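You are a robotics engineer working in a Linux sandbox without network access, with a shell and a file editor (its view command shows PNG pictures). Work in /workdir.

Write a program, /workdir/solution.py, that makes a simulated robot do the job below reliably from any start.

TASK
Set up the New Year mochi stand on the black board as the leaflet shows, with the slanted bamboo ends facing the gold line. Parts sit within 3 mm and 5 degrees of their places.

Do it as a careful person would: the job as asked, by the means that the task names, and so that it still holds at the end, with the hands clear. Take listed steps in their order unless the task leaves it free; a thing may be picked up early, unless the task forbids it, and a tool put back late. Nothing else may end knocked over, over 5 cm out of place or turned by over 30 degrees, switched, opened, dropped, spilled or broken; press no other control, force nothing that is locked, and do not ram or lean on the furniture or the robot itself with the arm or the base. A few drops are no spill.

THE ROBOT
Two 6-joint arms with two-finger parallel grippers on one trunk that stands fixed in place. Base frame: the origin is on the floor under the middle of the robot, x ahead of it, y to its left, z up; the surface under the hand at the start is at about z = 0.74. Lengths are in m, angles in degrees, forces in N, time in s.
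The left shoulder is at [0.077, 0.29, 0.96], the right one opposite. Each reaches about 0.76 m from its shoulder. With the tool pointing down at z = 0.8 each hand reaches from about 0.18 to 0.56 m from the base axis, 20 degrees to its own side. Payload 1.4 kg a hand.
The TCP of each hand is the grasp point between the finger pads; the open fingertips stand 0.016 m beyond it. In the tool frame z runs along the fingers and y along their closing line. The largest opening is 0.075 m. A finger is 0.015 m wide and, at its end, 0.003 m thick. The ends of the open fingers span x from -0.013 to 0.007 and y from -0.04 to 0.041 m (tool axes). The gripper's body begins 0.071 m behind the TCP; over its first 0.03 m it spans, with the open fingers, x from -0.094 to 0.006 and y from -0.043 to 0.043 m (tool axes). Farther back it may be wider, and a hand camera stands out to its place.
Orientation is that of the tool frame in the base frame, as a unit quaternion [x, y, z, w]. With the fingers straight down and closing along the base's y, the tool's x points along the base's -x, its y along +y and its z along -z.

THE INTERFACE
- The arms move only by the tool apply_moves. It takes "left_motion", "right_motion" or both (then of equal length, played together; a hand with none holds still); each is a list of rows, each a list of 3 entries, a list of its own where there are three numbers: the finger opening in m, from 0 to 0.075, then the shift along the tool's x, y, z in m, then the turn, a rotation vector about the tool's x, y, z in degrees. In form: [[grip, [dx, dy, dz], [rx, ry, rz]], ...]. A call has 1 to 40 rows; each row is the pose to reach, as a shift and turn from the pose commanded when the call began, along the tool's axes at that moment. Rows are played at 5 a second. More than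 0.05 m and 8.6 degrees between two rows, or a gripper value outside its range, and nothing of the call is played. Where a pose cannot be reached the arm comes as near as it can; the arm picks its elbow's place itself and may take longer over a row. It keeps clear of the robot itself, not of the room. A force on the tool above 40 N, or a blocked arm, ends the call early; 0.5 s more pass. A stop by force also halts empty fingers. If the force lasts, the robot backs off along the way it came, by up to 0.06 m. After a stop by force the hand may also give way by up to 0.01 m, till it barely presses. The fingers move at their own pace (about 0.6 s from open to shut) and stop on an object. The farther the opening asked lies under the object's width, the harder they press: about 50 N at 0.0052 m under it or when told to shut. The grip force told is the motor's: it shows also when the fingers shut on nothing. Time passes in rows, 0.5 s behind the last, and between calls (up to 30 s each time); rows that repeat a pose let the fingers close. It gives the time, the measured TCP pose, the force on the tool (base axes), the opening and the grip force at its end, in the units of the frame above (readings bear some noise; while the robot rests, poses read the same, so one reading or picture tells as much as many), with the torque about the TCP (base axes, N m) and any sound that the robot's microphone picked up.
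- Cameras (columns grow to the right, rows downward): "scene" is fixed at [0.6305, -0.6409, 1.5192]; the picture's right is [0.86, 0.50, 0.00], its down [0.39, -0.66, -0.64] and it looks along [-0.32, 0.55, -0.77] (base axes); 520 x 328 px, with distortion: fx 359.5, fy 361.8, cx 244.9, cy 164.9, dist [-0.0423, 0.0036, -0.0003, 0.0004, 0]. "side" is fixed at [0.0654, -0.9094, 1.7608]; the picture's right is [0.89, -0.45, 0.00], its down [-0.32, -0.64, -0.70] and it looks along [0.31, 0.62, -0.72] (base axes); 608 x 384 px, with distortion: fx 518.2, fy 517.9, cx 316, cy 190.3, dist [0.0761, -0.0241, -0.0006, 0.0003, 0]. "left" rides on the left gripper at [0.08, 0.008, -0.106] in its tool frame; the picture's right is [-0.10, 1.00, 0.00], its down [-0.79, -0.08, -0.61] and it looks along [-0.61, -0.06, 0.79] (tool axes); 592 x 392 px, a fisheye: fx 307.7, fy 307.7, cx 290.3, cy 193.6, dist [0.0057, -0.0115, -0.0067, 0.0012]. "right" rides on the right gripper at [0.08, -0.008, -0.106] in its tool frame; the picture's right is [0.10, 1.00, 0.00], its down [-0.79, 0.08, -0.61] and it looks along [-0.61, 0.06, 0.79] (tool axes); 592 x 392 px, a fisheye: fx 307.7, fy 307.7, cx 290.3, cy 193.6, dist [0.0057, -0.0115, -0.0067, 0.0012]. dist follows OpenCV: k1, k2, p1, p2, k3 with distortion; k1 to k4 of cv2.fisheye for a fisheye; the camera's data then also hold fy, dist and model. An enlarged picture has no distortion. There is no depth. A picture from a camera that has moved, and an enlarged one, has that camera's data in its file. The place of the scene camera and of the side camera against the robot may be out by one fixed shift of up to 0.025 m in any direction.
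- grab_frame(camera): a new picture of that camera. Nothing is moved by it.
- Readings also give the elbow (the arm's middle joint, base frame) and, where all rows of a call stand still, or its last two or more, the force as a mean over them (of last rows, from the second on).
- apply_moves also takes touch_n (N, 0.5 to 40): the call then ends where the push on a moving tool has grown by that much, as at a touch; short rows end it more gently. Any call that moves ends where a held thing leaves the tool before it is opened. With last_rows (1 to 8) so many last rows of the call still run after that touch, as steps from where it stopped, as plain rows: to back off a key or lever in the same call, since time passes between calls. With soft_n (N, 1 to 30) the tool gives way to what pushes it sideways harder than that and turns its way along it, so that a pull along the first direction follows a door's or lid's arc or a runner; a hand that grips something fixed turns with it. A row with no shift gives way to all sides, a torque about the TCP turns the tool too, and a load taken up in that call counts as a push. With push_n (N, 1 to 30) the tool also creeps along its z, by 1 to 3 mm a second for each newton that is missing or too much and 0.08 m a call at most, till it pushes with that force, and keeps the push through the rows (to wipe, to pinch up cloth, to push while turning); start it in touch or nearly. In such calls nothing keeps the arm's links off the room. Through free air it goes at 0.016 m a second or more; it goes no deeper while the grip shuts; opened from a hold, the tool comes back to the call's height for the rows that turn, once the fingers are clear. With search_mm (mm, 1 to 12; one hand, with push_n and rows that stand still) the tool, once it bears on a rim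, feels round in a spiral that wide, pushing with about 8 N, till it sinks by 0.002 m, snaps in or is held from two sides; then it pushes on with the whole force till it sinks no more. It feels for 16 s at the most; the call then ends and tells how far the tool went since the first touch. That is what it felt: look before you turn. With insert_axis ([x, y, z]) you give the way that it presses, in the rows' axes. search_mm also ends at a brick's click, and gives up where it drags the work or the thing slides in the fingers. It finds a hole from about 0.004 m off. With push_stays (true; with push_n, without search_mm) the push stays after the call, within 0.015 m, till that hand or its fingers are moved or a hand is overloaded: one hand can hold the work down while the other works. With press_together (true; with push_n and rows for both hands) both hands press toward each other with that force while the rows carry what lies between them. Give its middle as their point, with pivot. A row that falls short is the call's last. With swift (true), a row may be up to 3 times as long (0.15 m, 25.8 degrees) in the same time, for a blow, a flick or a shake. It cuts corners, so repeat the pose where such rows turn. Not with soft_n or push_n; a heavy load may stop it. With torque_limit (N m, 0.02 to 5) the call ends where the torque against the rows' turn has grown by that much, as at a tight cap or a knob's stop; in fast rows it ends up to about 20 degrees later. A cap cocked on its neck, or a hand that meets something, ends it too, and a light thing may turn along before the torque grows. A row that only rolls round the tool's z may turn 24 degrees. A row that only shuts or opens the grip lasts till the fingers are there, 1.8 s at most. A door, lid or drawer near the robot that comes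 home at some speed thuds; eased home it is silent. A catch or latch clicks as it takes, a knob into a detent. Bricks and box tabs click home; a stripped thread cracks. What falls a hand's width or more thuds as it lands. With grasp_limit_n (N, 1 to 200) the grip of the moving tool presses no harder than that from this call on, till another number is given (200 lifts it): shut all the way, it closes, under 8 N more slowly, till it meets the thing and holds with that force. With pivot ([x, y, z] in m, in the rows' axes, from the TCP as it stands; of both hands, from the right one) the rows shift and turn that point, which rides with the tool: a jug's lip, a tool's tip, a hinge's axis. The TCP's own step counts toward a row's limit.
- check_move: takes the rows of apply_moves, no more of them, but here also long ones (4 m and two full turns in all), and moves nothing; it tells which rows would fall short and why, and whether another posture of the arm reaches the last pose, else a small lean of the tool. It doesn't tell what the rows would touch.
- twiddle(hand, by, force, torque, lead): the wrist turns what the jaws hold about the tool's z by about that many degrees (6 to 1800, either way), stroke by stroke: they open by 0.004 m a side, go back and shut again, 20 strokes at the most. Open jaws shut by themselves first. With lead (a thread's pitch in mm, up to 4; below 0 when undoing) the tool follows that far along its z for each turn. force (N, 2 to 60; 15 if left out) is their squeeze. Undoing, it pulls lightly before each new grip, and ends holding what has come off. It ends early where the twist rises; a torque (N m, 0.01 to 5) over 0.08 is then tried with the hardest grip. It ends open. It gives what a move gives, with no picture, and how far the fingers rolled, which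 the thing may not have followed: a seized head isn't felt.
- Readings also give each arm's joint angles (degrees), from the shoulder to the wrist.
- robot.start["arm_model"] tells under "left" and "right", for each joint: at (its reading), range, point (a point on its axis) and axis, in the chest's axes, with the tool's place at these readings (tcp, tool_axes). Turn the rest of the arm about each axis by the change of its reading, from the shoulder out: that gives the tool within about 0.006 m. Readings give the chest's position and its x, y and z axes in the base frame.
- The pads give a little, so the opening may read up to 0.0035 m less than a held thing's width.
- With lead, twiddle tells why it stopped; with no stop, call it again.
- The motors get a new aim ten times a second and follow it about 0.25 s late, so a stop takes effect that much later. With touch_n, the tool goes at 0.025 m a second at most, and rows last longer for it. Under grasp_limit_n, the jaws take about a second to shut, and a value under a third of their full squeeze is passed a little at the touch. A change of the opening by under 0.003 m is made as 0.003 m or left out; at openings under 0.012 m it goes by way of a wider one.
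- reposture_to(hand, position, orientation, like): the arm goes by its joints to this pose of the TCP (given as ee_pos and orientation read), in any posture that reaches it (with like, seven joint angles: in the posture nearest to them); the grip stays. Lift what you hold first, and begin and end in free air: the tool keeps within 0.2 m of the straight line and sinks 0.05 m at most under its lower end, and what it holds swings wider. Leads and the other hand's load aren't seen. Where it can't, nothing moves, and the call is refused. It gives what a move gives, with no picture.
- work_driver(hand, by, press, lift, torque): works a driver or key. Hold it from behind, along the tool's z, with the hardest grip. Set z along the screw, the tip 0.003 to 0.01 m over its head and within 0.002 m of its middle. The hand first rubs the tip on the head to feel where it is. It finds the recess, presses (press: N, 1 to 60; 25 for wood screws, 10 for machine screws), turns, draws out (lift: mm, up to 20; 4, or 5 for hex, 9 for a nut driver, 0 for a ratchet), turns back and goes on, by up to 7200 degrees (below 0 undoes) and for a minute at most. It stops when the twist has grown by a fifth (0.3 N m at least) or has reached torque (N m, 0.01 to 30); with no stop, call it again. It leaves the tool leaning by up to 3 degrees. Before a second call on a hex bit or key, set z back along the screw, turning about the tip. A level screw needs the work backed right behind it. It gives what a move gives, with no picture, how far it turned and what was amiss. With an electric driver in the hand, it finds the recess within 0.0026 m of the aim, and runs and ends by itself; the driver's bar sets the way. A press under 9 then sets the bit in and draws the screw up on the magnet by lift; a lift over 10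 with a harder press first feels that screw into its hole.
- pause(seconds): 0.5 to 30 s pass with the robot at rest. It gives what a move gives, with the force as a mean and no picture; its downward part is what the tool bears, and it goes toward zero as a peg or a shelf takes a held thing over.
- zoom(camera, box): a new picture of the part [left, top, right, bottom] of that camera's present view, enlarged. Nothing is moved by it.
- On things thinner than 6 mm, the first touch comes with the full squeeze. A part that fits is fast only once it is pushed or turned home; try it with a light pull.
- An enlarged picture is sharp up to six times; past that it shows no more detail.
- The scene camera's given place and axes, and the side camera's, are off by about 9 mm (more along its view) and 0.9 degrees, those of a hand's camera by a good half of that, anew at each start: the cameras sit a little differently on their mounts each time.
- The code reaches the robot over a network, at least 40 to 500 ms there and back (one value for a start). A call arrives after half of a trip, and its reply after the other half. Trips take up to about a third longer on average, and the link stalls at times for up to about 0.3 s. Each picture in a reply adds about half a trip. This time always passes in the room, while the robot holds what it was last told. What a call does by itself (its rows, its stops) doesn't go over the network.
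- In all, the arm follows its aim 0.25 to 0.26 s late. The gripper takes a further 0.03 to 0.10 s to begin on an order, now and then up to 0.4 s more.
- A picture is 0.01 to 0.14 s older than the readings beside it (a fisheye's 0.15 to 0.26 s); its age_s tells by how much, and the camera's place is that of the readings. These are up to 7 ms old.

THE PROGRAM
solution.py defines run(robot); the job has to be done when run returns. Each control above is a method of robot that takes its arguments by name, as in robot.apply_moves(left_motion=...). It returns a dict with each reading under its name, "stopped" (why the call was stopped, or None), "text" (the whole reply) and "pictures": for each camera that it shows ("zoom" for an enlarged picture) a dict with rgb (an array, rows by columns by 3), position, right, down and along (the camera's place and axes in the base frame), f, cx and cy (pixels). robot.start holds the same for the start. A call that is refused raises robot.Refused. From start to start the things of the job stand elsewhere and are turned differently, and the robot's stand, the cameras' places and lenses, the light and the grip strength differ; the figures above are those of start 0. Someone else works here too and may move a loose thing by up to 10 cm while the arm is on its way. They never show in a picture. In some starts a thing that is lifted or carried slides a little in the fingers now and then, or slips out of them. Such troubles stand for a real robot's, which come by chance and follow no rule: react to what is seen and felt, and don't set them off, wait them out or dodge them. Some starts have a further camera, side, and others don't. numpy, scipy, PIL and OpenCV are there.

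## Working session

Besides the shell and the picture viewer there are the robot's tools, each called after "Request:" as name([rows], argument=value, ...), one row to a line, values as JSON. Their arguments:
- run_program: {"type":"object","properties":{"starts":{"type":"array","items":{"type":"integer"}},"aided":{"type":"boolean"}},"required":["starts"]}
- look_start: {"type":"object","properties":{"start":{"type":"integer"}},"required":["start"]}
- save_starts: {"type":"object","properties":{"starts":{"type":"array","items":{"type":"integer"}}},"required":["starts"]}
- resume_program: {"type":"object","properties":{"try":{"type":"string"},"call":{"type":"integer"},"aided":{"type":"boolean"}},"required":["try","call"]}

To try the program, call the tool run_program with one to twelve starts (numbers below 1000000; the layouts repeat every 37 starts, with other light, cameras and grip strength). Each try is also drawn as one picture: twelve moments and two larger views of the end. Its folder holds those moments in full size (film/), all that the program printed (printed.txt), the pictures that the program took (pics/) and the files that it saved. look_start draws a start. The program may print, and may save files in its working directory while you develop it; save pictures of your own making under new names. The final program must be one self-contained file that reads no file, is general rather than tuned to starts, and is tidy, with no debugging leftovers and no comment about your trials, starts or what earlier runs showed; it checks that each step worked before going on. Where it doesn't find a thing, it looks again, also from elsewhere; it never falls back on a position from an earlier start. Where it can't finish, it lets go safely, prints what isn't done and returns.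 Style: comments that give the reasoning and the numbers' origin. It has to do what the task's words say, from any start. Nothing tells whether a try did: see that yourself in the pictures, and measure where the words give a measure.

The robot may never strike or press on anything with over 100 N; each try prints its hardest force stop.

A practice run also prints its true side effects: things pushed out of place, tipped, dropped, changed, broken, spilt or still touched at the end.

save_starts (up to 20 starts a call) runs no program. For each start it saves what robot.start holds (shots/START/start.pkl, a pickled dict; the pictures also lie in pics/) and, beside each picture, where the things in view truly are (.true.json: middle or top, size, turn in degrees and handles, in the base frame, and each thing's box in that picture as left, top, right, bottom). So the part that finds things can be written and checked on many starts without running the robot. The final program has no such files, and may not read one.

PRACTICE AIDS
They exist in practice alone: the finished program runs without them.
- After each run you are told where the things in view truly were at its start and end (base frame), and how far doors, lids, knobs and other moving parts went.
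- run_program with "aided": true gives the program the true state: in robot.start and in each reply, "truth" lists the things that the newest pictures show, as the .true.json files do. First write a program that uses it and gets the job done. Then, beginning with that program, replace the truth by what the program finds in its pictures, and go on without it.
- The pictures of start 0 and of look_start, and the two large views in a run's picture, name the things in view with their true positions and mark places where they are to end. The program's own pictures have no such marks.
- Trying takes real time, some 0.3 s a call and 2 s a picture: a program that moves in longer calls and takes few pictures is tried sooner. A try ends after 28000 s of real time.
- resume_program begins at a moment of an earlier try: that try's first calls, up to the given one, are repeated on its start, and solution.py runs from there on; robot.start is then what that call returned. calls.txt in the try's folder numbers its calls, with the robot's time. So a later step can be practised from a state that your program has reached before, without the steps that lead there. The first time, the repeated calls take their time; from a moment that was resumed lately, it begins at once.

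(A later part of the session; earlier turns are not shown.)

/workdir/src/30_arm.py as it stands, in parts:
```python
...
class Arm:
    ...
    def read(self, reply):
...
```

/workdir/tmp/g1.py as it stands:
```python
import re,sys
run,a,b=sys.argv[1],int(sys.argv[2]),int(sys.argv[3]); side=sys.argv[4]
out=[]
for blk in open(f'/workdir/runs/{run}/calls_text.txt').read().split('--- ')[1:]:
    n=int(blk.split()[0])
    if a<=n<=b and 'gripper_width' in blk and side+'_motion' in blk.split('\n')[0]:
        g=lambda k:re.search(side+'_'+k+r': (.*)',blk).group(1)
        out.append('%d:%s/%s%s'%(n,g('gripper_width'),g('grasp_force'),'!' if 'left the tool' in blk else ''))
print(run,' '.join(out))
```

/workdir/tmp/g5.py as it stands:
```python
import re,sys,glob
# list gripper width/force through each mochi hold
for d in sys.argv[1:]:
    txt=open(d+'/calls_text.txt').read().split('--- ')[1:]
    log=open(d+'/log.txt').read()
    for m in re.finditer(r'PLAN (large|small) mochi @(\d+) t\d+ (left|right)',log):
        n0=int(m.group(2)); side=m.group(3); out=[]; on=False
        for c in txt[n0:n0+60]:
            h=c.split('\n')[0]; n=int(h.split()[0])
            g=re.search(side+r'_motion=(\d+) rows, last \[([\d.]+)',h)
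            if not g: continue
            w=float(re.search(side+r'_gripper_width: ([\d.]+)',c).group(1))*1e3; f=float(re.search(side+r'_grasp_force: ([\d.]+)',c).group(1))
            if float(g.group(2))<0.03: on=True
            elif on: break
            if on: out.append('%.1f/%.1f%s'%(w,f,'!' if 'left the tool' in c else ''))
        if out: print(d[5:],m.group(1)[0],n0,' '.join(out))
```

```bash
cd /workdir && cut -c1-220 runs/038_start160/log.txt | sed -n 1,110p
```

```text
calibrated True [4, 4] 2 @20 t36
  find dish 8 q0.77 n459 (0.550 0.361 14) est-truth -0.1 -0.2 z-0.0 yaw 0.1 lean 0.2/0
  find large mochi 8 q1.00 n82 (0.468 -0.170 1) est-truth 3.3 0.2 z-3.0 yaw 0.0 lean 0.1/0
  find small mochi 8 q1.00 n68 (0.314 -0.159 -2) est-truth 0.9 1.2 z-2.8 yaw 0.0 lean 0.0/0
  find orange 8 q0.93 n153 (0.324 -0.052 -138) est-truth -0.7 0.1 z-0.2 yaw 3.0 lean 0.0/0
  find fan 8 q0.88 n319 (0.587 -0.195 7) est-truth 1.5 1.0 z-1.4 yaw -0.8 lean 0.4/1
  find posy 8 q0.83 n551 (0.460 -0.285 -75) est-truth -0.8 0.4 z0.0 yaw -0.5 lean 0.1/0
  find posy 8 q0.75 n551 (0.431 0.397 -53) est-truth 0.8 0.8 z-0.0 yaw 0.1 lean 0.1/0
  find pedestal 8 q0.94 n313 (0.357 0.052 40) est-truth -0.9 0.9 z0.6 yaw -0.4 lean 0.1/0
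PLAN pedestal @20 t36 left cost 0.2 20/59  > 19/51 goal [0.0, 0.0, 0.0] 
  measure pedestal @24 t61 q0.88 n286 [1.7 -0.4 -0.6 | -0.1 -0.1 0.0] est-truth 0.7 0.5 z0.1 yaw -0.4 lean 0.2/0
  approach @25 t66 [-0.2 1.8 -0.7 | 0.0 0.1 0.3]
  measure pedestal @27 t66 q0.78 n286 [-0.7 0.3 0.0 | -0.0 0.0 -0.1] est-truth 0.0 0.8 z0.1 yaw -0.5 lean 0.2/0
  grip @28 t68 0.0 -> 55.4 mm 23.8 N
  board True q0.98 n418 seen [0.1 0.4 0.3 | -0.0 -0.1 -0.0] drift [-0.0 -0.1 -0.0 | -0.0 0.0 0.0]
  measure pedestal @32 t74 q0.83 n236 [1.6 0.3 0.3 | 0.1 -0.3 0.3] est-truth 0.7 0.1 z0.2 yaw 0.4 lean 0.1/0
  approach @33 t78 [-2.2 1.5 -3.5 | 0.5 0.3 0.2]
  nudge [-1.7 1.1 -1.0 | 0.4 0.2 0.1]
  nudge [1.3 -0.2 -1.1 | 0.3 -0.5 -0.1]
  nudge [0.3 -0.1 -3.0 | 0.3 -0.3 0.1]
  nudge [-0.1 0.2 -5.4 | 0.5 -0.1 0.1]
  press @38 t86 [0.5 0.8 1.0 | 0.1 0.1 -0.1]
  board True q1.00 n427 seen [0.1 0.3 -0.1 | 0.2 -0.1 0.2] drift [-0.1 -0.1 0.0 | -0.1 0.1 -0.1]
  measure pedestal @40 t86 q0.82 n236 [-0.2 0.1 0.1 | 0.0 0.4 0.1] est-truth 0.5 0.5 z0.3 yaw -0.2 lean 0.5/0
  SEATED [0.3 0.5 1.3 | -0.0 0.5 -0.3]
  grip @42 t90 70.0 -> 70.5 mm 0.0 N
  board True q0.99 n397 seen [0.2 0.1 0.2 | -0.0 0.0 -0.1] drift [-0.1 -0.1 -0.0 | -0.0 0.0 0.0]
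  measure pedestal @45 t92 q0.93 n286 [0.2 0.5 -0.1 | 0.0 -0.2 0.0] est-truth 0.1 0.5 z-0.1 yaw 0.0 lean 0.2/0
  MISPLACED pedestal 0.16
PLAN dish @45 t92 left cost 0.1 19/57  > 19/41 goal [0.0, 0.0, 40.0] 
  measure dish @48 t96 q0.93 n417 [0.4 -0.9 0.3 | 0.0 -0.3 0.0] est-truth 0.3 -1.1 z0.3 yaw 0.2 lean 0.1/0
  approach @49 t101 [-2.4 -1.4 -1.4 | -0.1 0.6 -0.3]
  measure dish @51 t101 q0.87 n384 [-0.6 1.1 -0.1 | -0.0 0.1 0.1] est-truth -0.3 0.0 z0.2 yaw 0.3 lean 0.0/0
  nudge [1.1 -0.9 -0.8 | 0.5 -0.2 -0.2]
  grip @53 t105 0.0 -> 2.6 mm 50.3 N
  board True q0.84 n81 seen [0.0 0.4 0.1 | -0.0 0.0 -0.0] drift [-0.4 -0.2 0.2 | 0.1 0.3 -0.0]
  measure dish @57 t112 q0.93 n368 [0.3 -0.3 0.2 | 0.0 -0.5 -0.2] est-truth 0.9 0.4 z0.9 yaw 0.4 lean 0.5/0
  approach @58 t116 [0.6 0.6 2.7 | -0.1 -0.2 -0.1]
  press @59 t120 [-0.7 -1.4 4.9 | -0.1 -0.0 0.1]
  stir @60 t125 [0.3 2.0 0.0 | 0.5 0.1 0.0]
  board True q0.93 n90 seen [0.0 0.0 0.1 | 0.0 -0.0 0.0] drift [-0.9 -0.2 0.5 | 0.1 0.4 -0.0]
  measure dish @62 t125 q0.90 n369 [0.1 -0.1 0.1 | -0.2 -0.1 -0.0] est-truth 1.1 0.9 z0.9 yaw -0.0 lean 0.4/0
  SEATED [-0.1 1.8 0.4 | 0.4 0.2 -0.0]
  grip @64 t128 17.5 -> 17.4 mm 0.0 N
  board True q0.82 n113 seen [-0.0 0.0 0.1 | 0.0 -0.0 0.0] drift [-0.5 -0.4 0.4 | -0.1 0.6 0.1]
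  measure dish @67 t130 q0.94 n415 [0.1 1.1 0.3 | 0.0 0.5 0.1] est-truth 1.3 0.3 z0.8 yaw 0.1 lean 0.5/0
  MISPLACED dish 0.47
PLAN large mochi @67 t130 right cost 1.1 29/60  > 29/39 goal [0.0, 1.0, 52.0] 
  measure large mochi @71 t145 q0.93 n137 [-1.1 0.9 4.1 | 0.3 -0.3 0.0] est-truth 2.2 1.0 z1.1 yaw 0.0 lean 0.4/0
  approach @72 t149 [-0.2 0.1 1.6 | 0.0 0.1 0.2]
  measure large mochi @74 t149 q0.98 n130 [-0.5 -0.5 0.2 | -0.2 0.3 0.0] est-truth 1.7 0.5 z1.3 yaw 0.0 lean 0.0/0
  grip @75 t151 62.0 -> 60.9 mm 0.1 N
  grip @76 t154 0.0 -> 49.9 mm 2.8 N
  grip @77 t155 0.0 -> 49.9 mm 2.9 N
  board True q0.92 n151 seen [0.1 0.1 0.3 | -0.0 0.2 0.1] drift [-1.6 -0.6 -1.0 | -0.2 0.7 -0.0]
  measure large mochi @81 t161 q0.93 n101 [2.3 2.5 -1.1 | 1.0 -1.0 -0.0] est-truth 1.7 2.0 z-0.2 yaw 0.0 lean 0.4/1
  board True q0.93 n123 seen [-0.0 0.2 0.3 | -0.0 0.1 0.0] drift [-1.1 -1.5 -1.3 | -0.3 0.8 -0.1]
  measure large mochi @84 t164 q0.87 n101 [2.4 2.7 -1.3 | 1.2 -1.0 -0.0] est-truth 2.6 1.7 z0.5 yaw 0.0 lean 0.4/1
  approach @85 t168 [0.2 -1.3 -0.5 | -0.3 0.3 -0.0]
  nudge [-0.8 0.1 -2.5 | 0.0 0.3 -1.1]
  nudge [0.5 0.3 -2.3 | -0.0 -0.2 -0.5]
  nudge [0.8 0.7 -2.5 | 0.0 -0.2 -0.5]
  nudge [1.0 0.9 -2.5 | 0.0 -0.3 -0.4]
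  SEATED [1.0 0.9 0.5 | 0.0 -0.3 -0.4]
  grip @90 t175 71.0 -> 71.1 mm 0.1 N
  board True q0.91 n121 seen [-0.1 0.3 0.6 | 0.0 0.1 -0.0] drift [-1.4 -1.1 -0.5 | -0.3 0.8 0.0]
  measure large mochi @93 t178 q0.91 n138 [1.1 1.6 0.1 | -0.3 0.7 0.0] est-truth 0.4 0.3 z0.6 yaw 0.0 lean 0.8/0
  MISPLACED large mochi 0.90
PLAN large mochi @93 t178 left cost 0.9 29/59  > 29/60 goal [0.0, 1.0, 52.0] 
  board True q1.00 n291 seen [0.3 0.2 0.5 | -0.0 0.3 -0.0] drift [0.1 -0.0 0.0 | -0.1 0.3 -0.1]
  measure large mochi @97 t192 q0.85 n138 [-0.4 0.5 -0.1 | 0.1 -0.3 -0.0] est-truth -0.1 0.8 z0.6 yaw 0.0 lean 0.5/0
  approach @98 t197 [1.4 0.7 -1.2 | 0.2 0.1 0.0]
  board True q0.98 n273 seen [0.2 0.2 0.4 | -0.0 0.3 -0.1] drift [-0.1 -0.2 0.2 | -0.1 0.4 -0.1]
  measure large mochi @100 t197 q0.99 n137 [0.4 -0.2 -0.3 | 0.1 0.1 -0.0] est-truth 0.3 0.6 z0.3 yaw 0.0 lean 0.5/0
  grip @101 t199 62.0 -> 60.9 mm 0.1 N
  grip @102 t202 0.0 -> 49.9 mm 2.9 N
  grip @103 t203 0.0 -> 49.9 mm 3.6 N
  board True q1.00 n267 seen [0.3 0.2 0.4 | -0.0 0.3 -0.0] drift [-0.0 -0.2 -0.1 | -0.1 0.2 -0.1]
  measure large mochi @107 t207 q0.98 n95 [3.5 0.2 -1.3 | 0.2 -1.4 0.0] est-truth 2.5 0.4 z-1.1 yaw 0.0 lean 1.1/0
  approach @108 t211 [-2.6 0.5 -3.5 | -0.2 0.8 0.1]
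  nudge [-1.3 0.8 -2.3 | 0.3 0.5 -1.1]
  nudge [-0.0 0.1 -2.4 | 0.1 0.2 -1.1]
  nudge [0.4 -1.1 -2.2 | -0.3 0.1 -1.1]
  nudge [0.5 0.2 -2.5 | 0.3 0.2 -2.0]
  SEATED [0.5 0.2 0.5 | 0.3 0.2 -2.0]
  grip @113 t218 71.0 -> 70.8 mm 0.0 N
  board True q0.99 n283 seen [0.3 0.2 0.5 | -0.0 0.3 -0.1] drift [-0.2 0.1 -0.0 | -0.1 0.2 -0.0]
  measure large mochi @116 t220 q0.85 n138 [1.1 0.5 -0.4 | -0.5 -0.8 0.0] est-truth 0.2 1.1 z0.1 yaw 0.0 lean 0.9/0
  MISPLACED large mochi 0.56
PLAN small mochi @116 t220 left cost 0.8 30/61  > 29/62 goal [1.0, 1.0, 76.0] 
  measure small mochi @119 t228 q0.13 n81 NONE
TROUBLE @119 t228 the small mochi isn't where it was
  find small mochi 1 q1.00 n59 (0.380 -0.209 1) est-truth 2.0 -0.7 z-2.4 yaw 0.0 lean 1.7/0
PLAN small mochi @123 t243 right cost 0.9 41/37  > 40/57 goal [1.0, 1.0, 76.0] 
  measure small mochi @126 t250 q0.94 n90 [0.5 1.2 2.5 | 0.7 0.5 0.0] est-truth 2.6 0.4 z0.1 yaw 0.0 lean 1.0/0
  approach @127 t255 [0.6 0.6 1.4 | 0.4 -0.1 0.4]
  measure small mochi @129 t255 q0.97 n79 [-0.7 0.6 0.3 | 0.4 0.6 0.0] est-truth 2.0 0.9 z0.4 yaw 0.0 lean 0.5/0
  grip @130 t257 48.0 -> 47.0 mm 0.1 N
  grip @131 t261 0.0 -> 31.3 mm 6.2 N
  grip @132 t262 0.0 -> 31.9 mm 5.7 N
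  board True q0.98 n104 seen [-0.1 0.5 0.6 | 0.1 0.1 0.0] drift [-1.2 -0.7 -1.6 | -0.1 0.7 0.0]
  measure small mochi @136 t268 q0.92 n44 [-0.1 0.8 -0.1 | 1.2 1.8 -0.0] est-truth 0.1 -0.4 z-0.5 yaw 0.0 lean 3.1/1
  board True q0.98 n87 seen [-0.1 0.6 0.7 | 0.1 0.1 0.0] drift [-0.2 0.2 0.3 | 0.0 0.3 0.0]
  measure small mochi @139 t270 q0.91 n43 [-0.0 0.8 -0.1 | 1.9 2.3 0.0] est-truth 0.5 -0.2 z2.5 yaw 0.0 lean 0.6/2
  approach @140 t275 [-0.4 -0.8 -0.8 | -0.3 -0.0 0.2]
  nudge [0.6 0.1 0.4 | 0.2 -0.2 -0.4]
  SEATED [0.6 0.1 3.4 | 0.2 -0.2 -0.4]
  grip @142 t278 57.0 -> 57.4 mm 0.1 N
  board True q0.98 n82 seen [-0.1 0.2 0.4 | 0.0 0.1 0.0] drift [-0.0 -0.2 0.4 | -0.2 0.2 -0.0]
  measure small mochi @145 t280 q0.62 n91 [1.4 2.1 -0.5 | -0.3 -1.3 0.0] est-truth 0.9 2.7 z0.3 yaw 0.0 lean 1.4/0
```

```bash
cd /workdir && export PYTHONPATH=$PYTHONPATH:/workdir/tmp; cat tmp/g6.py; grep -n "^13[0-3]\|^#13[0-3]\| 13[0-3] " runs/038_start160/calls.txt | cut -c1-400; head -c 1500 runs/038_start160/calls_text.txt
```

```text
import re,sys,glob
for d in sys.argv[1:]:
    try: txt=open(d+'/calls_text.txt').read().split('--- ')[1:]; log=open(d+'/log.txt').read()
    except Exception: continue
    res=[]
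    ms=list(re.finditer(r'PLAN (\w+)( mochi)? @(\d+) t\d+ (left|right)',log))
    for i,m in enumerate(ms):
        if not m.group(2): continue
        n0=int(m.group(3)); n1=int(ms[i+1].group(3)) if i+1<len(ms) else n0+60; side=m.group(4); out=[]; on=False
        for c in txt[n0:n1]:
            h=c.split('\n')[0]
            g=re.search(side+r'_motion=(\d+) rows, last \[([\d.]+)',h)
            if not g: continue
            w=float(re.search(side+r'_gripper_width: ([\d.]+)',c).group(1))*1e3; f=float(re.search(side+r'_grasp_force: ([\d.]+)',c).group(1))
            if float(g.group(2))<(0.05 if m.group(1)=='large' else 0.038): on=True
            elif on: break
            if on: out.append((w,f,'left the tool' in c))
        if out:
            o=[out[0]]+[b for a,b in zip(out,out[1:]) if abs(a[0]-b[0])>.5 or b[2]]
            res.append(m.group(1)[0].upper()+' '+','.join('%.1f/%.1f%s'%(w,f,'!'*s) for w,f,s in o))
    if res: print(d[5:].replace('_start',':'),' '.join(res))
130:130 257.0 s apply_moves
131:131 260.6 s apply_moves
132:132 261.5 s apply_moves
133:133 263.6 s apply_moves
--- 1 reposture_to hand=right position=[0.31250572867857607, -0.11318820938643209, 0.9623726037048199] orientation=[-0.006911392395312344, 0.9999386733214207, 0.008348760037446891, 0.002276061772446176] like=[31.97533472232884, 16.66098224065571, 0.0, 89.3876949657709, 73.22808352370927, 89.3215682267819, 31.187593529435823]
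time_s: 1.4
left_ee_pos: [0.3531, 0.1738, 0.9603]
left_orientation: [0.007, 1.0, -0.006, 0.0]
left_contact_force: [0.4, 0.3, -0.9]
left_moment: [0.0, -0.01, 0.03]
left_gripper_width: 0.0751
left_grasp_force: 0.0
left_joint angles: [20.3, 19.2, 0.0, 86.5, 74.0, 89.4, 19.5]
left_elbow: [0.1601, 0.2631, 1.2089]
right_ee_pos: [0.3114, -0.1137, 0.9605]
right_orientation: [-0.007, 1.0, 0.006, -0.002]
right_contact_force: [0.8, -1.0, -0.5]
right_moment: [0.01, -0.01, 0.01]
right_gripper_width: 0.0751
right_grasp_force: 0.1
right_joint angles: [32.0, 17.0, 0.0, 89.5, 73.4, 89.3, 31.2]
right_elbow: [0.142, -0.249, 1.213]
chest position: [-0.0001, -0.0, 0.96]
chest axes: [[1.0, 0.0, 0.0], [0.0, 1.0, 0.0], [0.0, 0.0, 1.0]]
--- 2 apply_moves right_motion=21 rows, last [0.075, 0.1054, -0.4036, -0.0383, 2.4137, 0.375, 50.5909]
time_s: 6.3
left_ee_pos: [0.3531, 0.1738, 0.9603]
left_orientation: [0.007, 1.0, -0.006, 0.0]
left_contact_force: [0.3, 0.4, 0.4]
left_mean force: [-0.04, 0.04, -0.04]
left_moment: [-0.03, -0.02, -0.03]
left_gripper_width: 0.0751
left_grasp_force: 0.0
left_joint angles: [20.3, 19.2, 0.0, 86.5, 74.0, 89.4, 19.5]
left_elbow: [0.1601, 0.2631, 1.2089
```

```bash
cd /workdir && cat src/30_arm.py
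```

```text
# The arm's errors, with what is known of them beforehand (mean, spread). They were identified by
# watching the board from many postures. The offsets and the camera's seat change at every start.
OFFSET, GIVE, BACKLASH, SEAT, STAND = (slice(n, n + 6) for n in range(0, 30, 6))
ERROR_MEAN = np.r_[np.zeros(6),
                   np.array([0, -0.04, -0.015, -0.19, -0.3, -0.12]) * DEG,   # per N m on the joint
                   np.array([-0.19, -0.05, 0, 0, -0.07, -0.06]) * DEG,
                   np.zeros(6),
                   np.array([0, 0, 0, 0, -1.0 * DEG, 0])]
ERROR_SPREAD = np.r_[np.array([0.5, 0.6, 0.6, 2.5, 2.5, 2.5]) * DEG,
                     np.array([0.02, 0.02, 0.02, 0.1, 0.1, 0.1]) * DEG,
                     np.full(6, 0.07 * DEG),
                     [5 * MM] * 3, [0.5 * DEG] * 3,
                     [2 * MM] * 3, [0.3 * DEG] * 3]
STIFFNESS = np.array([80.0, 80, 80, 10, 10, 10])  # N m per radian of lag, from the force readings
OPEN = 0.075


def camera_seat(sign):
    """The hand camera in the tool frame, as the task gives it; columns: right, down, along."""
    axes = np.array([[0.0978 * sign, -0.7867, -0.6096], [0.9952, 0.0775 * sign, 0.0596 * sign], [0, -0.6125, 0.7905]])
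    return pose(Rotation.from_matrix(axes).as_matrix(), (0.08, -0.008 * sign, -0.106))


class Arm:
    """Moves one arm in true joint angles, making up for its friction and for the errors of its readings."""

    def __init__(self, robot, side):
        self.robot, self.side, self.other = robot, side, None
        self.kin = Kinematics(robot.start, side)
        self.errors = ERROR_MEAN.copy()
        self.drift = np.eye(4)  # what the calibration leaves over in the present posture, as a look at the board tells
        self.grip = OPEN
        self.load, self.span, self.closed_to = None, None, None  # a held part, its width in the grip, and the reading of that
        self.hold, self.first_hold = None, None  # its pose in the tool frame, now and as it was taken
        self.read(robot.start)
        self.aim, self.way, self.astray = self.q.copy(), np.zeros(6), True

    def read(self, reply):
        side = self.side
        self.reported = pose(Rotation.from_quat(reply[side + "_orientation"]).as_matrix(), reply[side + "_ee_pos"])
        self.width = reply[side + "_gripper_width"]
        # Joint readings are rounded to 0.1 degrees; the tool's place, read to 0.1 mm, refines them.
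        q = np.array(reply[side + "_joint angles"])[JOINTS] * DEG
        weight = 1 / np.array([1e-4] * 3 + [6e-4] * 3)
        J = np.vstack([self.kin.jacobian(q, self.reported[:3, 3]) * weight[:, None], np.eye(6) / 5e-4])
        miss = np.r_[offset(self.reported, self.kin.forward(q)) * weight, np.zeros(6)]
        self.q = q + np.linalg.lstsq(J, miss, rcond=None)[0]

    # The error model. Errors may be a stack, for the calibration's derivatives.

    def slack(self, q, lag, errors):
        """True minus read joint angles: the gears give, and take up their play, with the torque they carry."""
        torque = STIFFNESS * lag - self.kin.weight_torque(q)
        return (errors[..., OFFSET] + errors[..., GIVE] * torque
                + errors[..., BACKLASH] * np.tanh(torque / (0.002 * STIFFNESS)))

    def stand(self, errors):
        return nudged(pose(p=self.kin.base), errors[..., STAND]) @ pose(p=-self.kin.base)

    def seat(self, errors=None):
        return nudged(camera_seat(self.kin.sign), (self.errors if errors is None else errors)[..., SEAT])

    def joints(self):
        return self.q + self.slack(self.q, self.aim - self.q, self.errors)

    def tool(self, joints=None):
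        return self.drift @ self.stand(self.errors) @ self.kin.forward(self.joints() if joints is None else joints)

    def joints_for(self, T):
        return self.kin.inverse(inv(self.drift @ self.stand(self.errors)) @ T)

    def room(self, joints):
        return self.kin.room(joints - self.errors[OFFSET])

    def lag(self, q, way):
        """How far a joint that turns this way comes to rest behind its aim; measured, about 0.25 degrees scatter."""
        load = np.abs(self.kin.weight_torque(q))
        band = np.array([0.48, 0.4, 0.9, 0.55, 0.52, 0.8]) + np.array([0, 0.12, 0, 0.5, 2.6, 0]) * load
        return (np.array([0, -0.32, -0.1, -0.2, 0, 0]) + way * band) * DEG

    def aim_for(self, joints, way):
        lag = self.lag(joints, way)
        return joints - self.slack(joints, lag, self.errors) + lag

    # Motion

    def reposture(self, T):
        """A move to an absolute pose, after which the aim is known again."""
        self.aim = self.aim_for(self.joints_for(T), 0)
        T = self.kin.forward(self.aim)
        self.read(self.robot.reposture_to(hand=self.side, position=T[:3, 3].tolist(),
                                          orientation=Rotation.from_matrix(T[:3, :3]).as_quat().tolist(),
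                                          like=np.insert(self.aim / DEG, 2, 0).tolist()))
        self.way, self.astray = np.zeros(6), False

    def play(self, aims, **options):
        """Sends joint aims as rows, split to keep within a row's limits. Returns why it was stopped, if it was."""
        rows = [self.aim]
        for aim in aims:
            step = offset(self.kin.forward(aim), self.kin.forward(rows[-1]))
            parts = int(max(np.linalg.norm(step[:3]) / 0.046, np.linalg.norm(step[3:]) / (8 * DEG))) + 1
            rows += list(np.linspace(rows[-1], aim, parts + 1)[1:])
        for first in range(1, len(rows), 40):
            steps = inv(self.kin.forward(self.aim)) @ self.kin.forward(np.array(rows[first:first + 40]))
            motion = [[float(self.grip), T[:3, 3].tolist(), (rotv(T[:3, :3]) / DEG).tolist()] for T in steps]
            reply = self.robot.apply_moves(**{self.side + "_motion": motion}, **options)
            self.aim = rows[first:first + 40][-1]
            stopped = reply["stopped"] or ("short by" in reply["text"] and "a row fell short")
            for arm in self, self.other:
                arm.read(reply)
                if stopped:  # that resets the commands of both arms
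                    arm.aim, arm.way, arm.astray = arm.q.copy(), np.zeros(6), "now the measured one" not in stopped
            if stopped:
                return stopped
        return None

    def follow(self, path, rest=0):
        """Runs through true joint angles, each aim led by the lag; a joint with nothing to do is left alone."""
        if self.room(np.asarray(path)).min() < -3 * DEG:
            raise Trouble("the way leads out of the arm's reach")
        at, aim, aims = self.joints(), self.aim, []
        start, way = at, self.way
        surplus = aim - self.aim_for(at, way)  # the friction here beyond the model; it fades within a few degrees
        for goal in path:
            turns = np.abs(goal - at) > 0.04 * DEG
            surplus = np.where(turns & (np.sign(goal - at) != way), 0, surplus)
            way, at = np.where(turns, np.sign(goal - at), way), np.where(turns, goal, at)
            aim = np.where(turns, self.aim_for(goal, way) + surplus * np.exp(-np.abs(at - start) / (3 * DEG)), aim)
            aims.append(np.clip(aim, self.kin.low + 0.1 * DEG, self.kin.high - 0.1 * DEG))
        self.way = way
        return self.play(aims + aims[-1:] * rest)

    def travel(self, corners, speed, rest=3):
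        """Goes through joint angles, from the first, easing in and out."""
        gone = np.r_[0, np.cumsum(np.abs(np.diff(corners, axis=0) * (1, 1, 1, 0.7, 0.7, 0.7)).max(1))]
        along = gone[-1] * eased(int(gone[-1] / speed * 5) + 2)
        return self.follow(np.array([np.interp(along, gone, angles) for angles in np.transpose(corners)]).T, rest)

    def straight(self, A, B, speed):
        """Joint angles along the straight way from A to B, five a second. A stretched arm turns its joints
        far for a short way; a joint's turn counts as the arc of a 0.2 m lever."""
        step = offset(B, A)
        length = max(np.linalg.norm(step[:3]), 0.2 * np.abs(self.joints_for(B) - self.joints_for(A)).max())
        return self.joints_for(nudged(A, eased(int(length / speed * 5) + 2)[:, None] * step))

    def line(self, T, speed):
        return self.follow(self.straight(self.tool(), T, speed), rest=2)

    def bearing(self, joints, depth):
        """The lead of the joints that presses the load's foot straight down, as hard as an aim that much lower.
        With an aim that is merely lower the soft wrist gives way, and a long part skids off by two thirds of the depth."""
        rise = self.kin.jacobian(joints, (self.kin.forward(joints) @ self.hold)[:3, 3])[2]
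        return -depth * rise / STIFFNESS / np.sum(rise ** 2 / STIFFNESS)

    def press(self, T, depth):
        path = self.straight(self.tool(), T, 0.01)
        return self.follow(np.vstack([path, path[-1] + self.bearing(path[-1], depth) * eased(2)[:, None]]), rest=2)

    def stir(self, T):
        """Bears down with a newton or two in shrinking circles round T: a part that has caught on its mouth finds the way in."""
        left = np.linspace(1, 0, 21)[:, None]
        path = self.joints_for(shifted(T, 3 * MM * np.sqrt(left) * turn(2, 5 * np.pi * left[:, 0])[:, 0]))
        return self.follow(path + self.bearing(path[-1], 8 * MM), rest=2)

    def nudge(self, goal, point, tolerance):
        """One small correction of the tool, judged at a point of it. Every joint that moves adds its scatter,
        twice as much if it has to reverse, so the set of joints that promises the least error is taken."""
        at, tool = self.joints(), self.tool()
        miss = offset(goal @ pose(p=point), tool @ pose(p=point)) / tolerance
        J = self.kin.jacobian(at, apply(self.kin.forward(at), point)) / tolerance[:, None]
        best, least = None, np.inf
        for chosen in itertools.product((0, 1), repeat=6):
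            if any(chosen):
                step = np.linalg.lstsq(J * chosen, miss, rcond=None)[0]
                scatter = chosen * np.where(np.sign(step) == self.way, 0.12, 0.24) * DEG * (1, 1.5, 1.5, 1, 1, 1)
                cost = np.sum((miss - J @ step) ** 2) + np.sum((J * scatter) ** 2)
                if cost < least:
                    best, least = step, cost
        return self.follow([at + best], rest=3)

    def settle(self, goal, point, tolerance, tries=6):
        """Corrects until the point is within the tolerances (three shifts, three turns) of its goal."""
        for _ in range(tries):
            if np.all(np.abs(offset(goal @ pose(p=point), self.tool() @ pose(p=point))) < tolerance):
                break
            self.nudge(goal, point, tolerance)

    def approach(self, T):
        """A straight move whose last 25 mm are slow: that lands within a millimetre, where a fast one overshoots by two."""
        start = self.tool()
        slow = nudged(T, offset(start, T) * min(1, 0.025 / np.linalg.norm(start[:3, 3] - T[:3, 3])))
        return self.follow(np.vstack([self.straight(start, slow, 0.06), self.straight(slow, T, 0.012)]), rest=2)

    def feels_load(self):
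        """Empty fingers shut all the way; the thinnest part reads 2 mm."""
        return self.width > 1.2 * MM

    def relax(self):
        """Stops pressing, so that the hand doesn't start forward and drag its load as the fingers open."""
        self.way = np.zeros(6)
        return self.play([self.aim_for(self.joints(), self.way)] * 3)

    def set_grip(self, opening, rows=2, **options):
        self.grip = opening
        return self.play([self.aim] * rows, **options)

    def await_fingers(self):
        """Under a low limit the fingers close slowly."""
        for _ in range(5):
            before = self.width
            self.play([self.aim] * 2)
            if abs(self.width - before) < 0.5 * MM:
                break


def eased(rows):
    share = np.linspace(0, 1, rows + 1)[1:]
    return (share + share ** 2 * (3 - 2 * share)) / 2
```

```bash
cd /workdir && export PYTHONPATH=$PYTHONPATH:/workdir/tmp; python3 tmp/g6.py runs/03[0-8]_start* | cut -c1-260
```

```text
030:114 S 36.7/3.1 L 51.0/6.7,50.0/1.6
030:118 S 39.0/2.5,34.6/5.4 L 50.7/3.1,47.3/4.7
030:48 S 36.8/2.9 L 51.8/11.8,49.9/3.0
030:81 S 39.9/7.8,38.0/3.7 L 51.9/5.0,51.2/2.2
031:38 L 49.9/2.9 L 46.1/0.0! L 49.4/2.0,43.8/0.0! S 35.8/3.5 S 36.5/2.0
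031:42 L 51.5/2.2 L 50.1/2.3 S 37.2/2.3 S 36.7/2.8
031:44 L 50.3/1.9 L 51.5/1.6 S 37.8/3.1 S 38.6/2.0
031:47 L 50.0/3.3 L 50.5/2.3 S 36.2/3.4 S 40.0/2.3 S 39.8/1.4
031:48 L 50.9/2.6 L 50.2/2.0 S 38.4/2.5 S 38.4/2.3
031:49 L 51.5/2.2 L 51.5/2.5 S 36.6/3.7 S 34.3/0.1!
033:11 L 49.9/3.4 S 36.7/2.9
033:13 L 45.6/0.6!,45.6/0.1! L 48.8/1.8,44.4/0.0! L 48.8/3.2 L 49.6/3.1 L 50.4/2.5 L 52.0/2.1 L 49.6/2.5 L 50.4/2.0,43.6/0.0!,46.8/0.1,43.6/0.0 L 50.4/2.6 L 51.6/1.7 L 47.2/5.2 L 49.6/2.8 S 39.2/2.4 S 39.6/1.4
033:14 L 50.2/3.0 S 37.6/2.6 S 39.1/2.7
033:15 L 52.0/1.6 L 51.3/2.2 S 38.1/2.4 S 37.7/2.3 S 35.7/4.4
033:17 L 48.8/3.0 S 37.8/2.4
033:19 L 50.0/2.7 S 37.0/3.4 S 35.7/3.7
033:6 L 51.5/2.1 S 36.7/3.8
033:7 L 50.4/1.7 S 39.0/1.9 S 36.7/2.8
037:148 L 50.5/2.4 L 50.5/2.5 S 37.2/1.8
037:149 L 50.4/1.5 S 37.9/2.1
037:150 L 50.8/2.7,30.2/0.1!,10.4/0.0,0.0/25.5
037:151 L 49.6/2.6 S 34.8/4.1
037:152 L 48.6/3.8 S 37.4/3.3
037:153 L 52.1/2.2 S 36.5/3.0
037:156 L 50.0/2.2 S 36.7/3.0
037:157 L 51.4/2.4 S 37.4/3.2
038:155 L 50.2/2.8 L 44.8/6.0,42.2/9.3,42.9/5.6 S 39.5/1.9 S 36.5/3.6
038:158 L 49.8/2.6 S 36.4/2.5
038:159 L 51.8/1.6 S 36.3/2.4
038:160 L 49.9/2.8 L 49.9/2.9 S 31.3/6.2,31.9/5.7 S 36.5/2.4
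038:161 L 48.8/2.6 S 38.4/2.8 S 37.2/3.1 S 37.2/3.4 S 37.2/3.4
038:163 L 50.4/2.2 S 38.2/2.4
038:164 L 50.4/1.3 S 38.0/1.9
038:166 L 48.7/2.7 L 51.8/2.2 L 49.6/3.2 S 33.2/5.8 S 37.2/1.4 S 36.9/1.5 S 36.6/2.5 S 36.0/2.5 S 35.0/3.4 S 37.5/2.4
```

```bash
cd /workdir && python3 - <<'E'
import re
txt=open('runs/038_start160/calls_text.txt').read().split('--- ')[1:]
for c in txt[128:143]:
    L=c.split('\n'); print(L[0][:150]); print('   ',' | '.join(l for l in L[1:] if re.match(r'time|right_(gripper|grasp|contact|ee)|sound|stop|note',l) or not re.match(r'left|right|chest',l))[:330])
E
grep -l "broken" runs/*/*.txt 2>/dev/null | head; ls runs/038_start160
```

```text
129 zoom camera=right box=[202, 84, 358, 240]
    3.55 times; it has an f, cx and cy of its own | 
130 apply_moves right_motion=2 rows, last [0.048, 0.0, 0.0, 0.0, 0.0, -0.0, -0.0] grasp_limit_n=2.5
    time_s: 257.0 | right_ee_pos: [0.371, -0.2102, 0.7561] | right_contact_force: [-3.3, -0.1, 3.1] | right_gripper_width: 0.047 | right_grasp_force: 0.1 | 
131 apply_moves right_motion=10 rows, last [0.0, 0.0, 0.0, 0.0, 0.0, -0.0, -0.0]
    time_s: 260.6 | right_ee_pos: [0.3712, -0.2099, 0.7556] | right_contact_force: [-2.3, -2.2, 1.8] | right_gripper_width: 0.0313 | right_grasp_force: 6.2 | 
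132 apply_moves right_motion=1 rows, last [0.0, 0.0, 0.0, 0.0, 0.0, -0.0, -0.0] grasp_limit_n=1
    time_s: 261.5 | right_ee_pos: [0.3713, -0.2099, 0.7556] | right_contact_force: [-2.6, -0.6, 2.9] | right_gripper_width: 0.0319 | right_grasp_force: 5.7 | 
133 apply_moves right_motion=7 rows, last [0.0, -0.0297, 0.002, -0.0338, -1.1026, -0.8274, 0.9214]
    time_s: 263.6 | right_ee_pos: [0.3737, -0.2086, 0.7876] | right_contact_force: [-0.1, -0.6, -2.8] | right_gripper_width: 0.0322 | right_grasp_force: 5.2 | 
134 apply_moves right_motion=18 rows, last [0.0, -0.0123, 0.2791, -0.0824, -45.9291, 0.898, -57.6245]
    time_s: 267.9 | right_ee_pos: [0.4956, 0.0478, 0.872] | right_contact_force: [-5.4, -4.2, -0.3] | right_gripper_width: 0.0322 | right_grasp_force: 5.0 | 
135 grab_frame camera=right
    taken | 
136 zoom camera=right box=[203, 66, 360, 223]
    3.47 times; it has an f, cx and cy of its own | 
137 apply_moves right_motion=5 rows, last [0.0, -0.0223, -0.0045, -0.022, 3.524, -5.3425, -1.2541]
    time_s: 270.4 | right_ee_pos: [0.4994, 0.0504, 0.8783] | right_contact_force: [4.7, 4.5, -0.9] | right_gripper_width: 0.0322 | right_grasp_force: 5.1 | 
138 grab_frame camera=right
    taken | 
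139 zoom camera=right box=[203, 65, 361, 223]
    3.44 times; it has an f, cx and cy of its own | 
140 apply_moves right_motion=14 rows, last [0.0, 0.0431, 0.0029, 0.0369, 0.2111, 3.8955, -0.658]
    time_s: 274.7 | right_ee_pos: [0.4992, 0.0486, 0.8552] | right_contact_force: [-0.1, -1.1, 1.3] | right_gripper_width: 0.0322 | right_grasp_force: 4.9 | 
141 apply_moves right_motion=4 rows, last [0.0, -0.0009, 0.0014, 0.0002, 0.0077, -0.1995, 1.8241]
    time_s: 276.3 | right_ee_pos: [0.4999, 0.0495, 0.8554] | right_contact_force: [0.3, -0.6, 1.9] | right_gripper_width: 0.0322 | right_grasp_force: 5.3 | 
142 apply_moves right_motion=2 rows, last [0.057, -0.0, -0.0, 0.0, -0.0, 0.0, 0.0] grasp_limit_n=50
    time_s: 277.6 | right_ee_pos: [0.5003, 0.0499, 0.8555] | right_contact_force: [0.1, -0.4, 0.7] | right_gripper_width: 0.0574 | right_grasp_force: 0.1 | 
143 apply_moves right_motion=7 rows, last [0.057, -0.0303, -0.0025, -0.0582, 0.0486, -2.0436, 0.1457]
    time_s: 279.7 | right_ee_pos: [0.4909, 0.044, 0.8938] | right_contact_force: [4.6, 3.5, 0.3] | right_gripper_width: 0.0574 | right_grasp_force: 0.1 | 
calls.txt
calls_text.txt
film
film.png
log.txt
moves.pkl
pics
printed.txt
snaps.pkl
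solution.py
views.pkl
```

```bash
cd /workdir && ls; ls exp; ls tmp | tr '\n' ' '; ls runs | sed 's/_start.*//' | uniq -c | tr '\n' ' '; grep -ln "grasp_limit" exp/*.py
```

```text
bak
build.py
dev.py
exp
mont.py
pics
plot.py
runs
shots
solution.py
src
start0
tmp
tune.py
base.py
e1.py
e2.py
e3.py
e4.py
e5.py
e6.py
g1.py
g5.py
hook.py
log.py
model.py
probe.py
vis.py
x1.py
x2.py
x3.py
x4.py
x5.py
x6.py
x7.py
x8.py
x9.py
X.pkl a.png a.txt b.png b.txt bfit.py c5.py cal.pkl cal1.pkl cal1.py cal11.pkl cal13.pkl cal14.pkl cal16.pkl cal19.pkl cal2.py cal3.pkl cal3.py cal4.pkl cal5.pkl cal6.pkl cal7.pkl cal8.pkl ch.pkl checks.pkl d1.py d2.py d3.py d4.py d5.py d6.py e1.py e10.py e2.py e20.py e21.py e22.py e23.py e3.py e4.py e5.py e6.py e7.py e8.py ed.py err2.pkl f1.py f2.py f3.py f4.py f5.py f6.py f7.py f8.py f9.py fa.txt fall.py fall.txt fb.txt fr.py fs.sh g.py g1.py g5.py g6.py h1.py h10.py h11.py h12.py h13.py h14.py h15.py h16.py h17.py h2.py h3.py h4.py h5.py h6.py h7.py h8.py h9.py ins.pkl lay.py m1.py m2.py m3.py m4.py m5.py moves.pkl mv.py n1.py n2.py n3.py n4.py n5.py n6.py n7.py n7_021_start0.pkl n7_021_start5.pkl n8.py n8_021_start0.pkl n8_021_start5.pkl n8b.py o1 o1.txt o2 o2.txt o3.py o4.py p1.py p2.py p3.py p4.py pa.txt parts.py pb.txt q1.py q10.py q11.py q2.py q3.py q4.py q5.py q6.py q7.py q8.py q9.py r.py r1.py r2.py rv.py s.png s1.png s7.png shapes0.py show.py sim.py snap.py sumr.py t1.py t10.py t11.py t2.py t3.py t4.py t5.py t6.py t7.py t8.py t9.py v.png v1.py v2.py v3.py w1.py ws.py z1.py z2.py z3.py z4.py z5.py       1 001       1 003       1 004       1 005       3 006       3 007       3 008      12 009       3 010       1 011       4 012      12 013       1 014       1 015       3 016       3 017       1 018       1 019       4 020       6 021       9 022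       8 023       8 024       6 025       6 026       6 027       6 028       4 029       4 030       6 031       6 032       8 033       6 034       6 035       6 036       8 037       8 038 exp/g1.py
exp/g5.py
exp/x2.py
exp/x3.py
exp/x5.py
exp/x6.py
```

```bash
cd /workdir && for d in bak/src_ctx*; do echo == $d; grep -n -A14 "def close_softly" $d/90_job.py | head -18; done 2>/dev/null | cut -c1-200 | tail -90
```

```text
== bak/src_ctx10
== bak/src_ctx11
213:    def close_softly(self, arm, width, squeeze):
214-        """A mochi gives by 2 mm for each newton, and the fingers go on in steps of 3 mm whenever they feel well under their
215-        limit. So they close in one call, which lasts till they rest, and then get the lowest limit, which keeps them there."""
216-        for attempt in range(3):
217-            arm.set_grip(width + 5 * MM, grasp_limit_n=squeeze)
218-            if attempt:  # they have stalled early, with their tips rubbing on what is below
219-                self.move(arm, arm.line, shifted(arm.tool(), 1.5 * MM * UP), 0.004)
220-            arm.set_grip(SOFT_GRIP * width, 10)
221-            if arm.width < width - 2.5 * MM:
222-                break
223-        arm.set_grip(arm.grip, 1, grasp_limit_n=1)
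224-
225-    def grasp(self, part, move):
226-        arm = move.arm
227-        arm.settle(part.pose @ move.grip, FINGERTIPS, tolerances(2.5, 2.5, 1.7, 4), 2)
== bak/src_ctx12
212:    def close_softly(self, arm, width, squeeze):
213-        """A mochi gives by 2 mm for each newton, and the fingers go on in steps of 3 mm whenever they feel well under their
214-        limit. So they close in one call, which lasts till they rest, and then get the lowest limit, which keeps them there."""
215-        for attempt in range(3):
216-            arm.set_grip(width + 5 * MM, grasp_limit_n=squeeze)
217-            if attempt:  # they have stalled early, with their tips rubbing on what is below
218-                self.move(arm, arm.line, shifted(arm.tool(), 1.5 * MM * UP), 0.004)
219-            arm.set_grip(SOFT_GRIP * width, 10)
220-            if arm.width < width - 2.5 * MM:
221-                break
222-        arm.set_grip(arm.grip, 1, grasp_limit_n=1)
223-
224-    def grasp(self, part, move):
225-        arm = move.arm
226-        arm.settle(part.pose @ move.grip, FINGERTIPS, tolerances(2.5, 2.5, 1.7, 4), 2)
== bak/src_ctx13
210:    def close_softly(self, arm, width, squeeze):
211-        """A mochi gives by 2 mm for each newton, and the fingers go on in steps of 3 mm whenever they feel well under their
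212-        limit. So they close in one call, which lasts till they rest, and then get the lowest limit, which keeps them there."""
213-        for attempt in range(3):
214-            arm.set_grip(width + 5 * MM, grasp_limit_n=squeeze)
215-            if attempt:  # they have stalled early, with their tips rubbing on what is below
216-                self.move(arm, arm.line, shifted(arm.tool(), 1.5 * MM * UP), 0.004)
217-            arm.set_grip(0, 10)
218-            if arm.width < width - 2.5 * MM:
219-                break
220-        arm.set_grip(0, 1, grasp_limit_n=1)
221-
222-    def grasp(self, part, move):
223-        arm = move.arm
224-        arm.settle(part.pose @ move.grip, FINGERTIPS, tolerances(2.5, 2.5, 1.7, 4), 2)
== bak/src_ctx3
== bak/src_ctx4
== bak/src_ctx5
== bak/src_ctx6
== bak/src_ctx7
== bak/src_ctx8
== bak/src_ctx9
```

```bash
cd /workdir && cat exp/g1.py | head -70; echo ......; cat exp/g5.py | head -70; grep -n "SOFT_GRIP" bak/src_ctx12/*.py | cut -c1-220; grep -n "squeeze" src/50_shapes.py | cut -c1-220
```

```text
def run(robot):
    def g(o,rows=2,**k):
        r=robot.apply_moves(left_motion=[[o,[0,0,0],[0,0,0]]]*rows,**k); return '%.1f/%.1f'%(r['left_gripper_width']*1000,r['left_grasp_force'])
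    def z(): robot.zoom(camera='left',box=[200,80,380,260])
    z()
    print('pos',[g(o/1000) for o in (62,58.5,55,55,51.5,51.5)]); z()
    for o in (54,53,52): print('direct',o,g(.071),[g(o/1000) for _ in range(3)])
    for n in (2,3):
        print('limit',n,g(.071),g(0,1,grasp_limit_n=n),[g(0,1) for _ in range(5)]); z()
    print('limit 3, 51',g(.071),[g(.051,1) for _ in range(4)])
    print(g(.071)); z()
......
import numpy as np, cv2
from scipy.spatial.transform import Rotation
def run(robot):
    f=open('log.txt','w')
    S={'r':robot.pause(seconds=0.5)}
    def P(*a): print(*a,file=f,flush=True)
    def mv(g,d=(0,0,0),rows=3,**k):
        R=Rotation.from_quat(S['r']['right_orientation']).as_matrix(); d=R.T@np.array(d)*1e-3
        r=S['r']=robot.apply_moves(right_motion=[[g,(d*min(1,(i+1)/max(rows-2,1))).tolist(),[0,0,0]] for i in range(rows)],**k)
        return '%.1f/%.1f%s'%(r['right_gripper_width']*1e3,r['right_grasp_force'],'!' if r['stopped'] else '')
    def tr(tag):
        r=robot.zoom(camera='right',box=[190,120,400,330]); cv2.imwrite(f'z_{tag}.png',r['pictures']['zoom']['rgb'][...,::-1])
        t=[t for t in r['truth'] if t['name']=='large round mochi'][0]
        return tag,t['centre'],t['size'],t.get('tilt'),S['r']['right_ee_pos']
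    P(tr('a'))
    P('slow',mv(.060,grasp_limit_n=4),mv(.057),mv(.054),tr('b'),mv(.051),mv(.051),mv(.051),tr('c'))
    P('lift',mv(.051,(0,0,20),8),mv(.051),tr('d'),mv(.051,(0,0,-20),8),mv(.071),tr('e'))
    P('limit3',mv(.060,grasp_limit_n=3),mv(0.,grasp_limit_n=3),mv(0.),mv(0.),tr('f'))
    P('lift',mv(0.,(0,0,20),8),mv(0.),tr('g'),mv(0.,(0,0,-20),8),mv(.071),tr('h'))
    P('hard',mv(0.,grasp_limit_n=12),mv(0.),mv(0.),tr('i'),mv(.071),mv(.071,rows=10),tr('j'))
bak/src_ctx12/90_job.py:11:SOFT_GRIP = 0.8  # the fingers close on a mochi to this share of its width at most; there it presses back with under 5 N
bak/src_ctx12/90_job.py:219:            arm.set_grip(SOFT_GRIP * width, 10)
216:    def __init__(self, name, shape, patch, places, turns, sink, squeeze, grips, leans=(), spare=()):
218:        self.turns, self.sink, self.squeeze, self.free_shape = turns, sink * MM, squeeze, shape
```

```bash
cd /workdir && for d in runs/0{1,2,3}*; do if grep -q "close_softly\|grasp_limit" $d/solution.py 2>/dev/null && grep -qi "GRIPTEST\|def trial\|def experiment\|mode" <(tail -70 $d/solution.py); then echo $d; fi; done | tr '\n' ' '; for r in 029 030 032; do for d in runs/${r}_*; do echo "== $d"; head -c 1200 $d/printed.txt; done; done 2>/dev/null | cut -c1-300 | head -60
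```

```text
runs/018_start1 runs/019_start1 == runs/029_start111
experiment 0
== runs/029_start114
experiment 2
== runs/029_start118
experiment 3
== runs/029_start121
experiment 4
== runs/030_start114
experiment 2
== runs/030_start118
experiment 3
== runs/030_start48
experiment 5
== runs/030_start81
experiment 3
== runs/032_start37
experiment
== runs/032_start38
experiment
== runs/032_start44
experiment
== runs/032_start47
experiment
== runs/032_start48
experiment
== runs/032_start49
experiment
```

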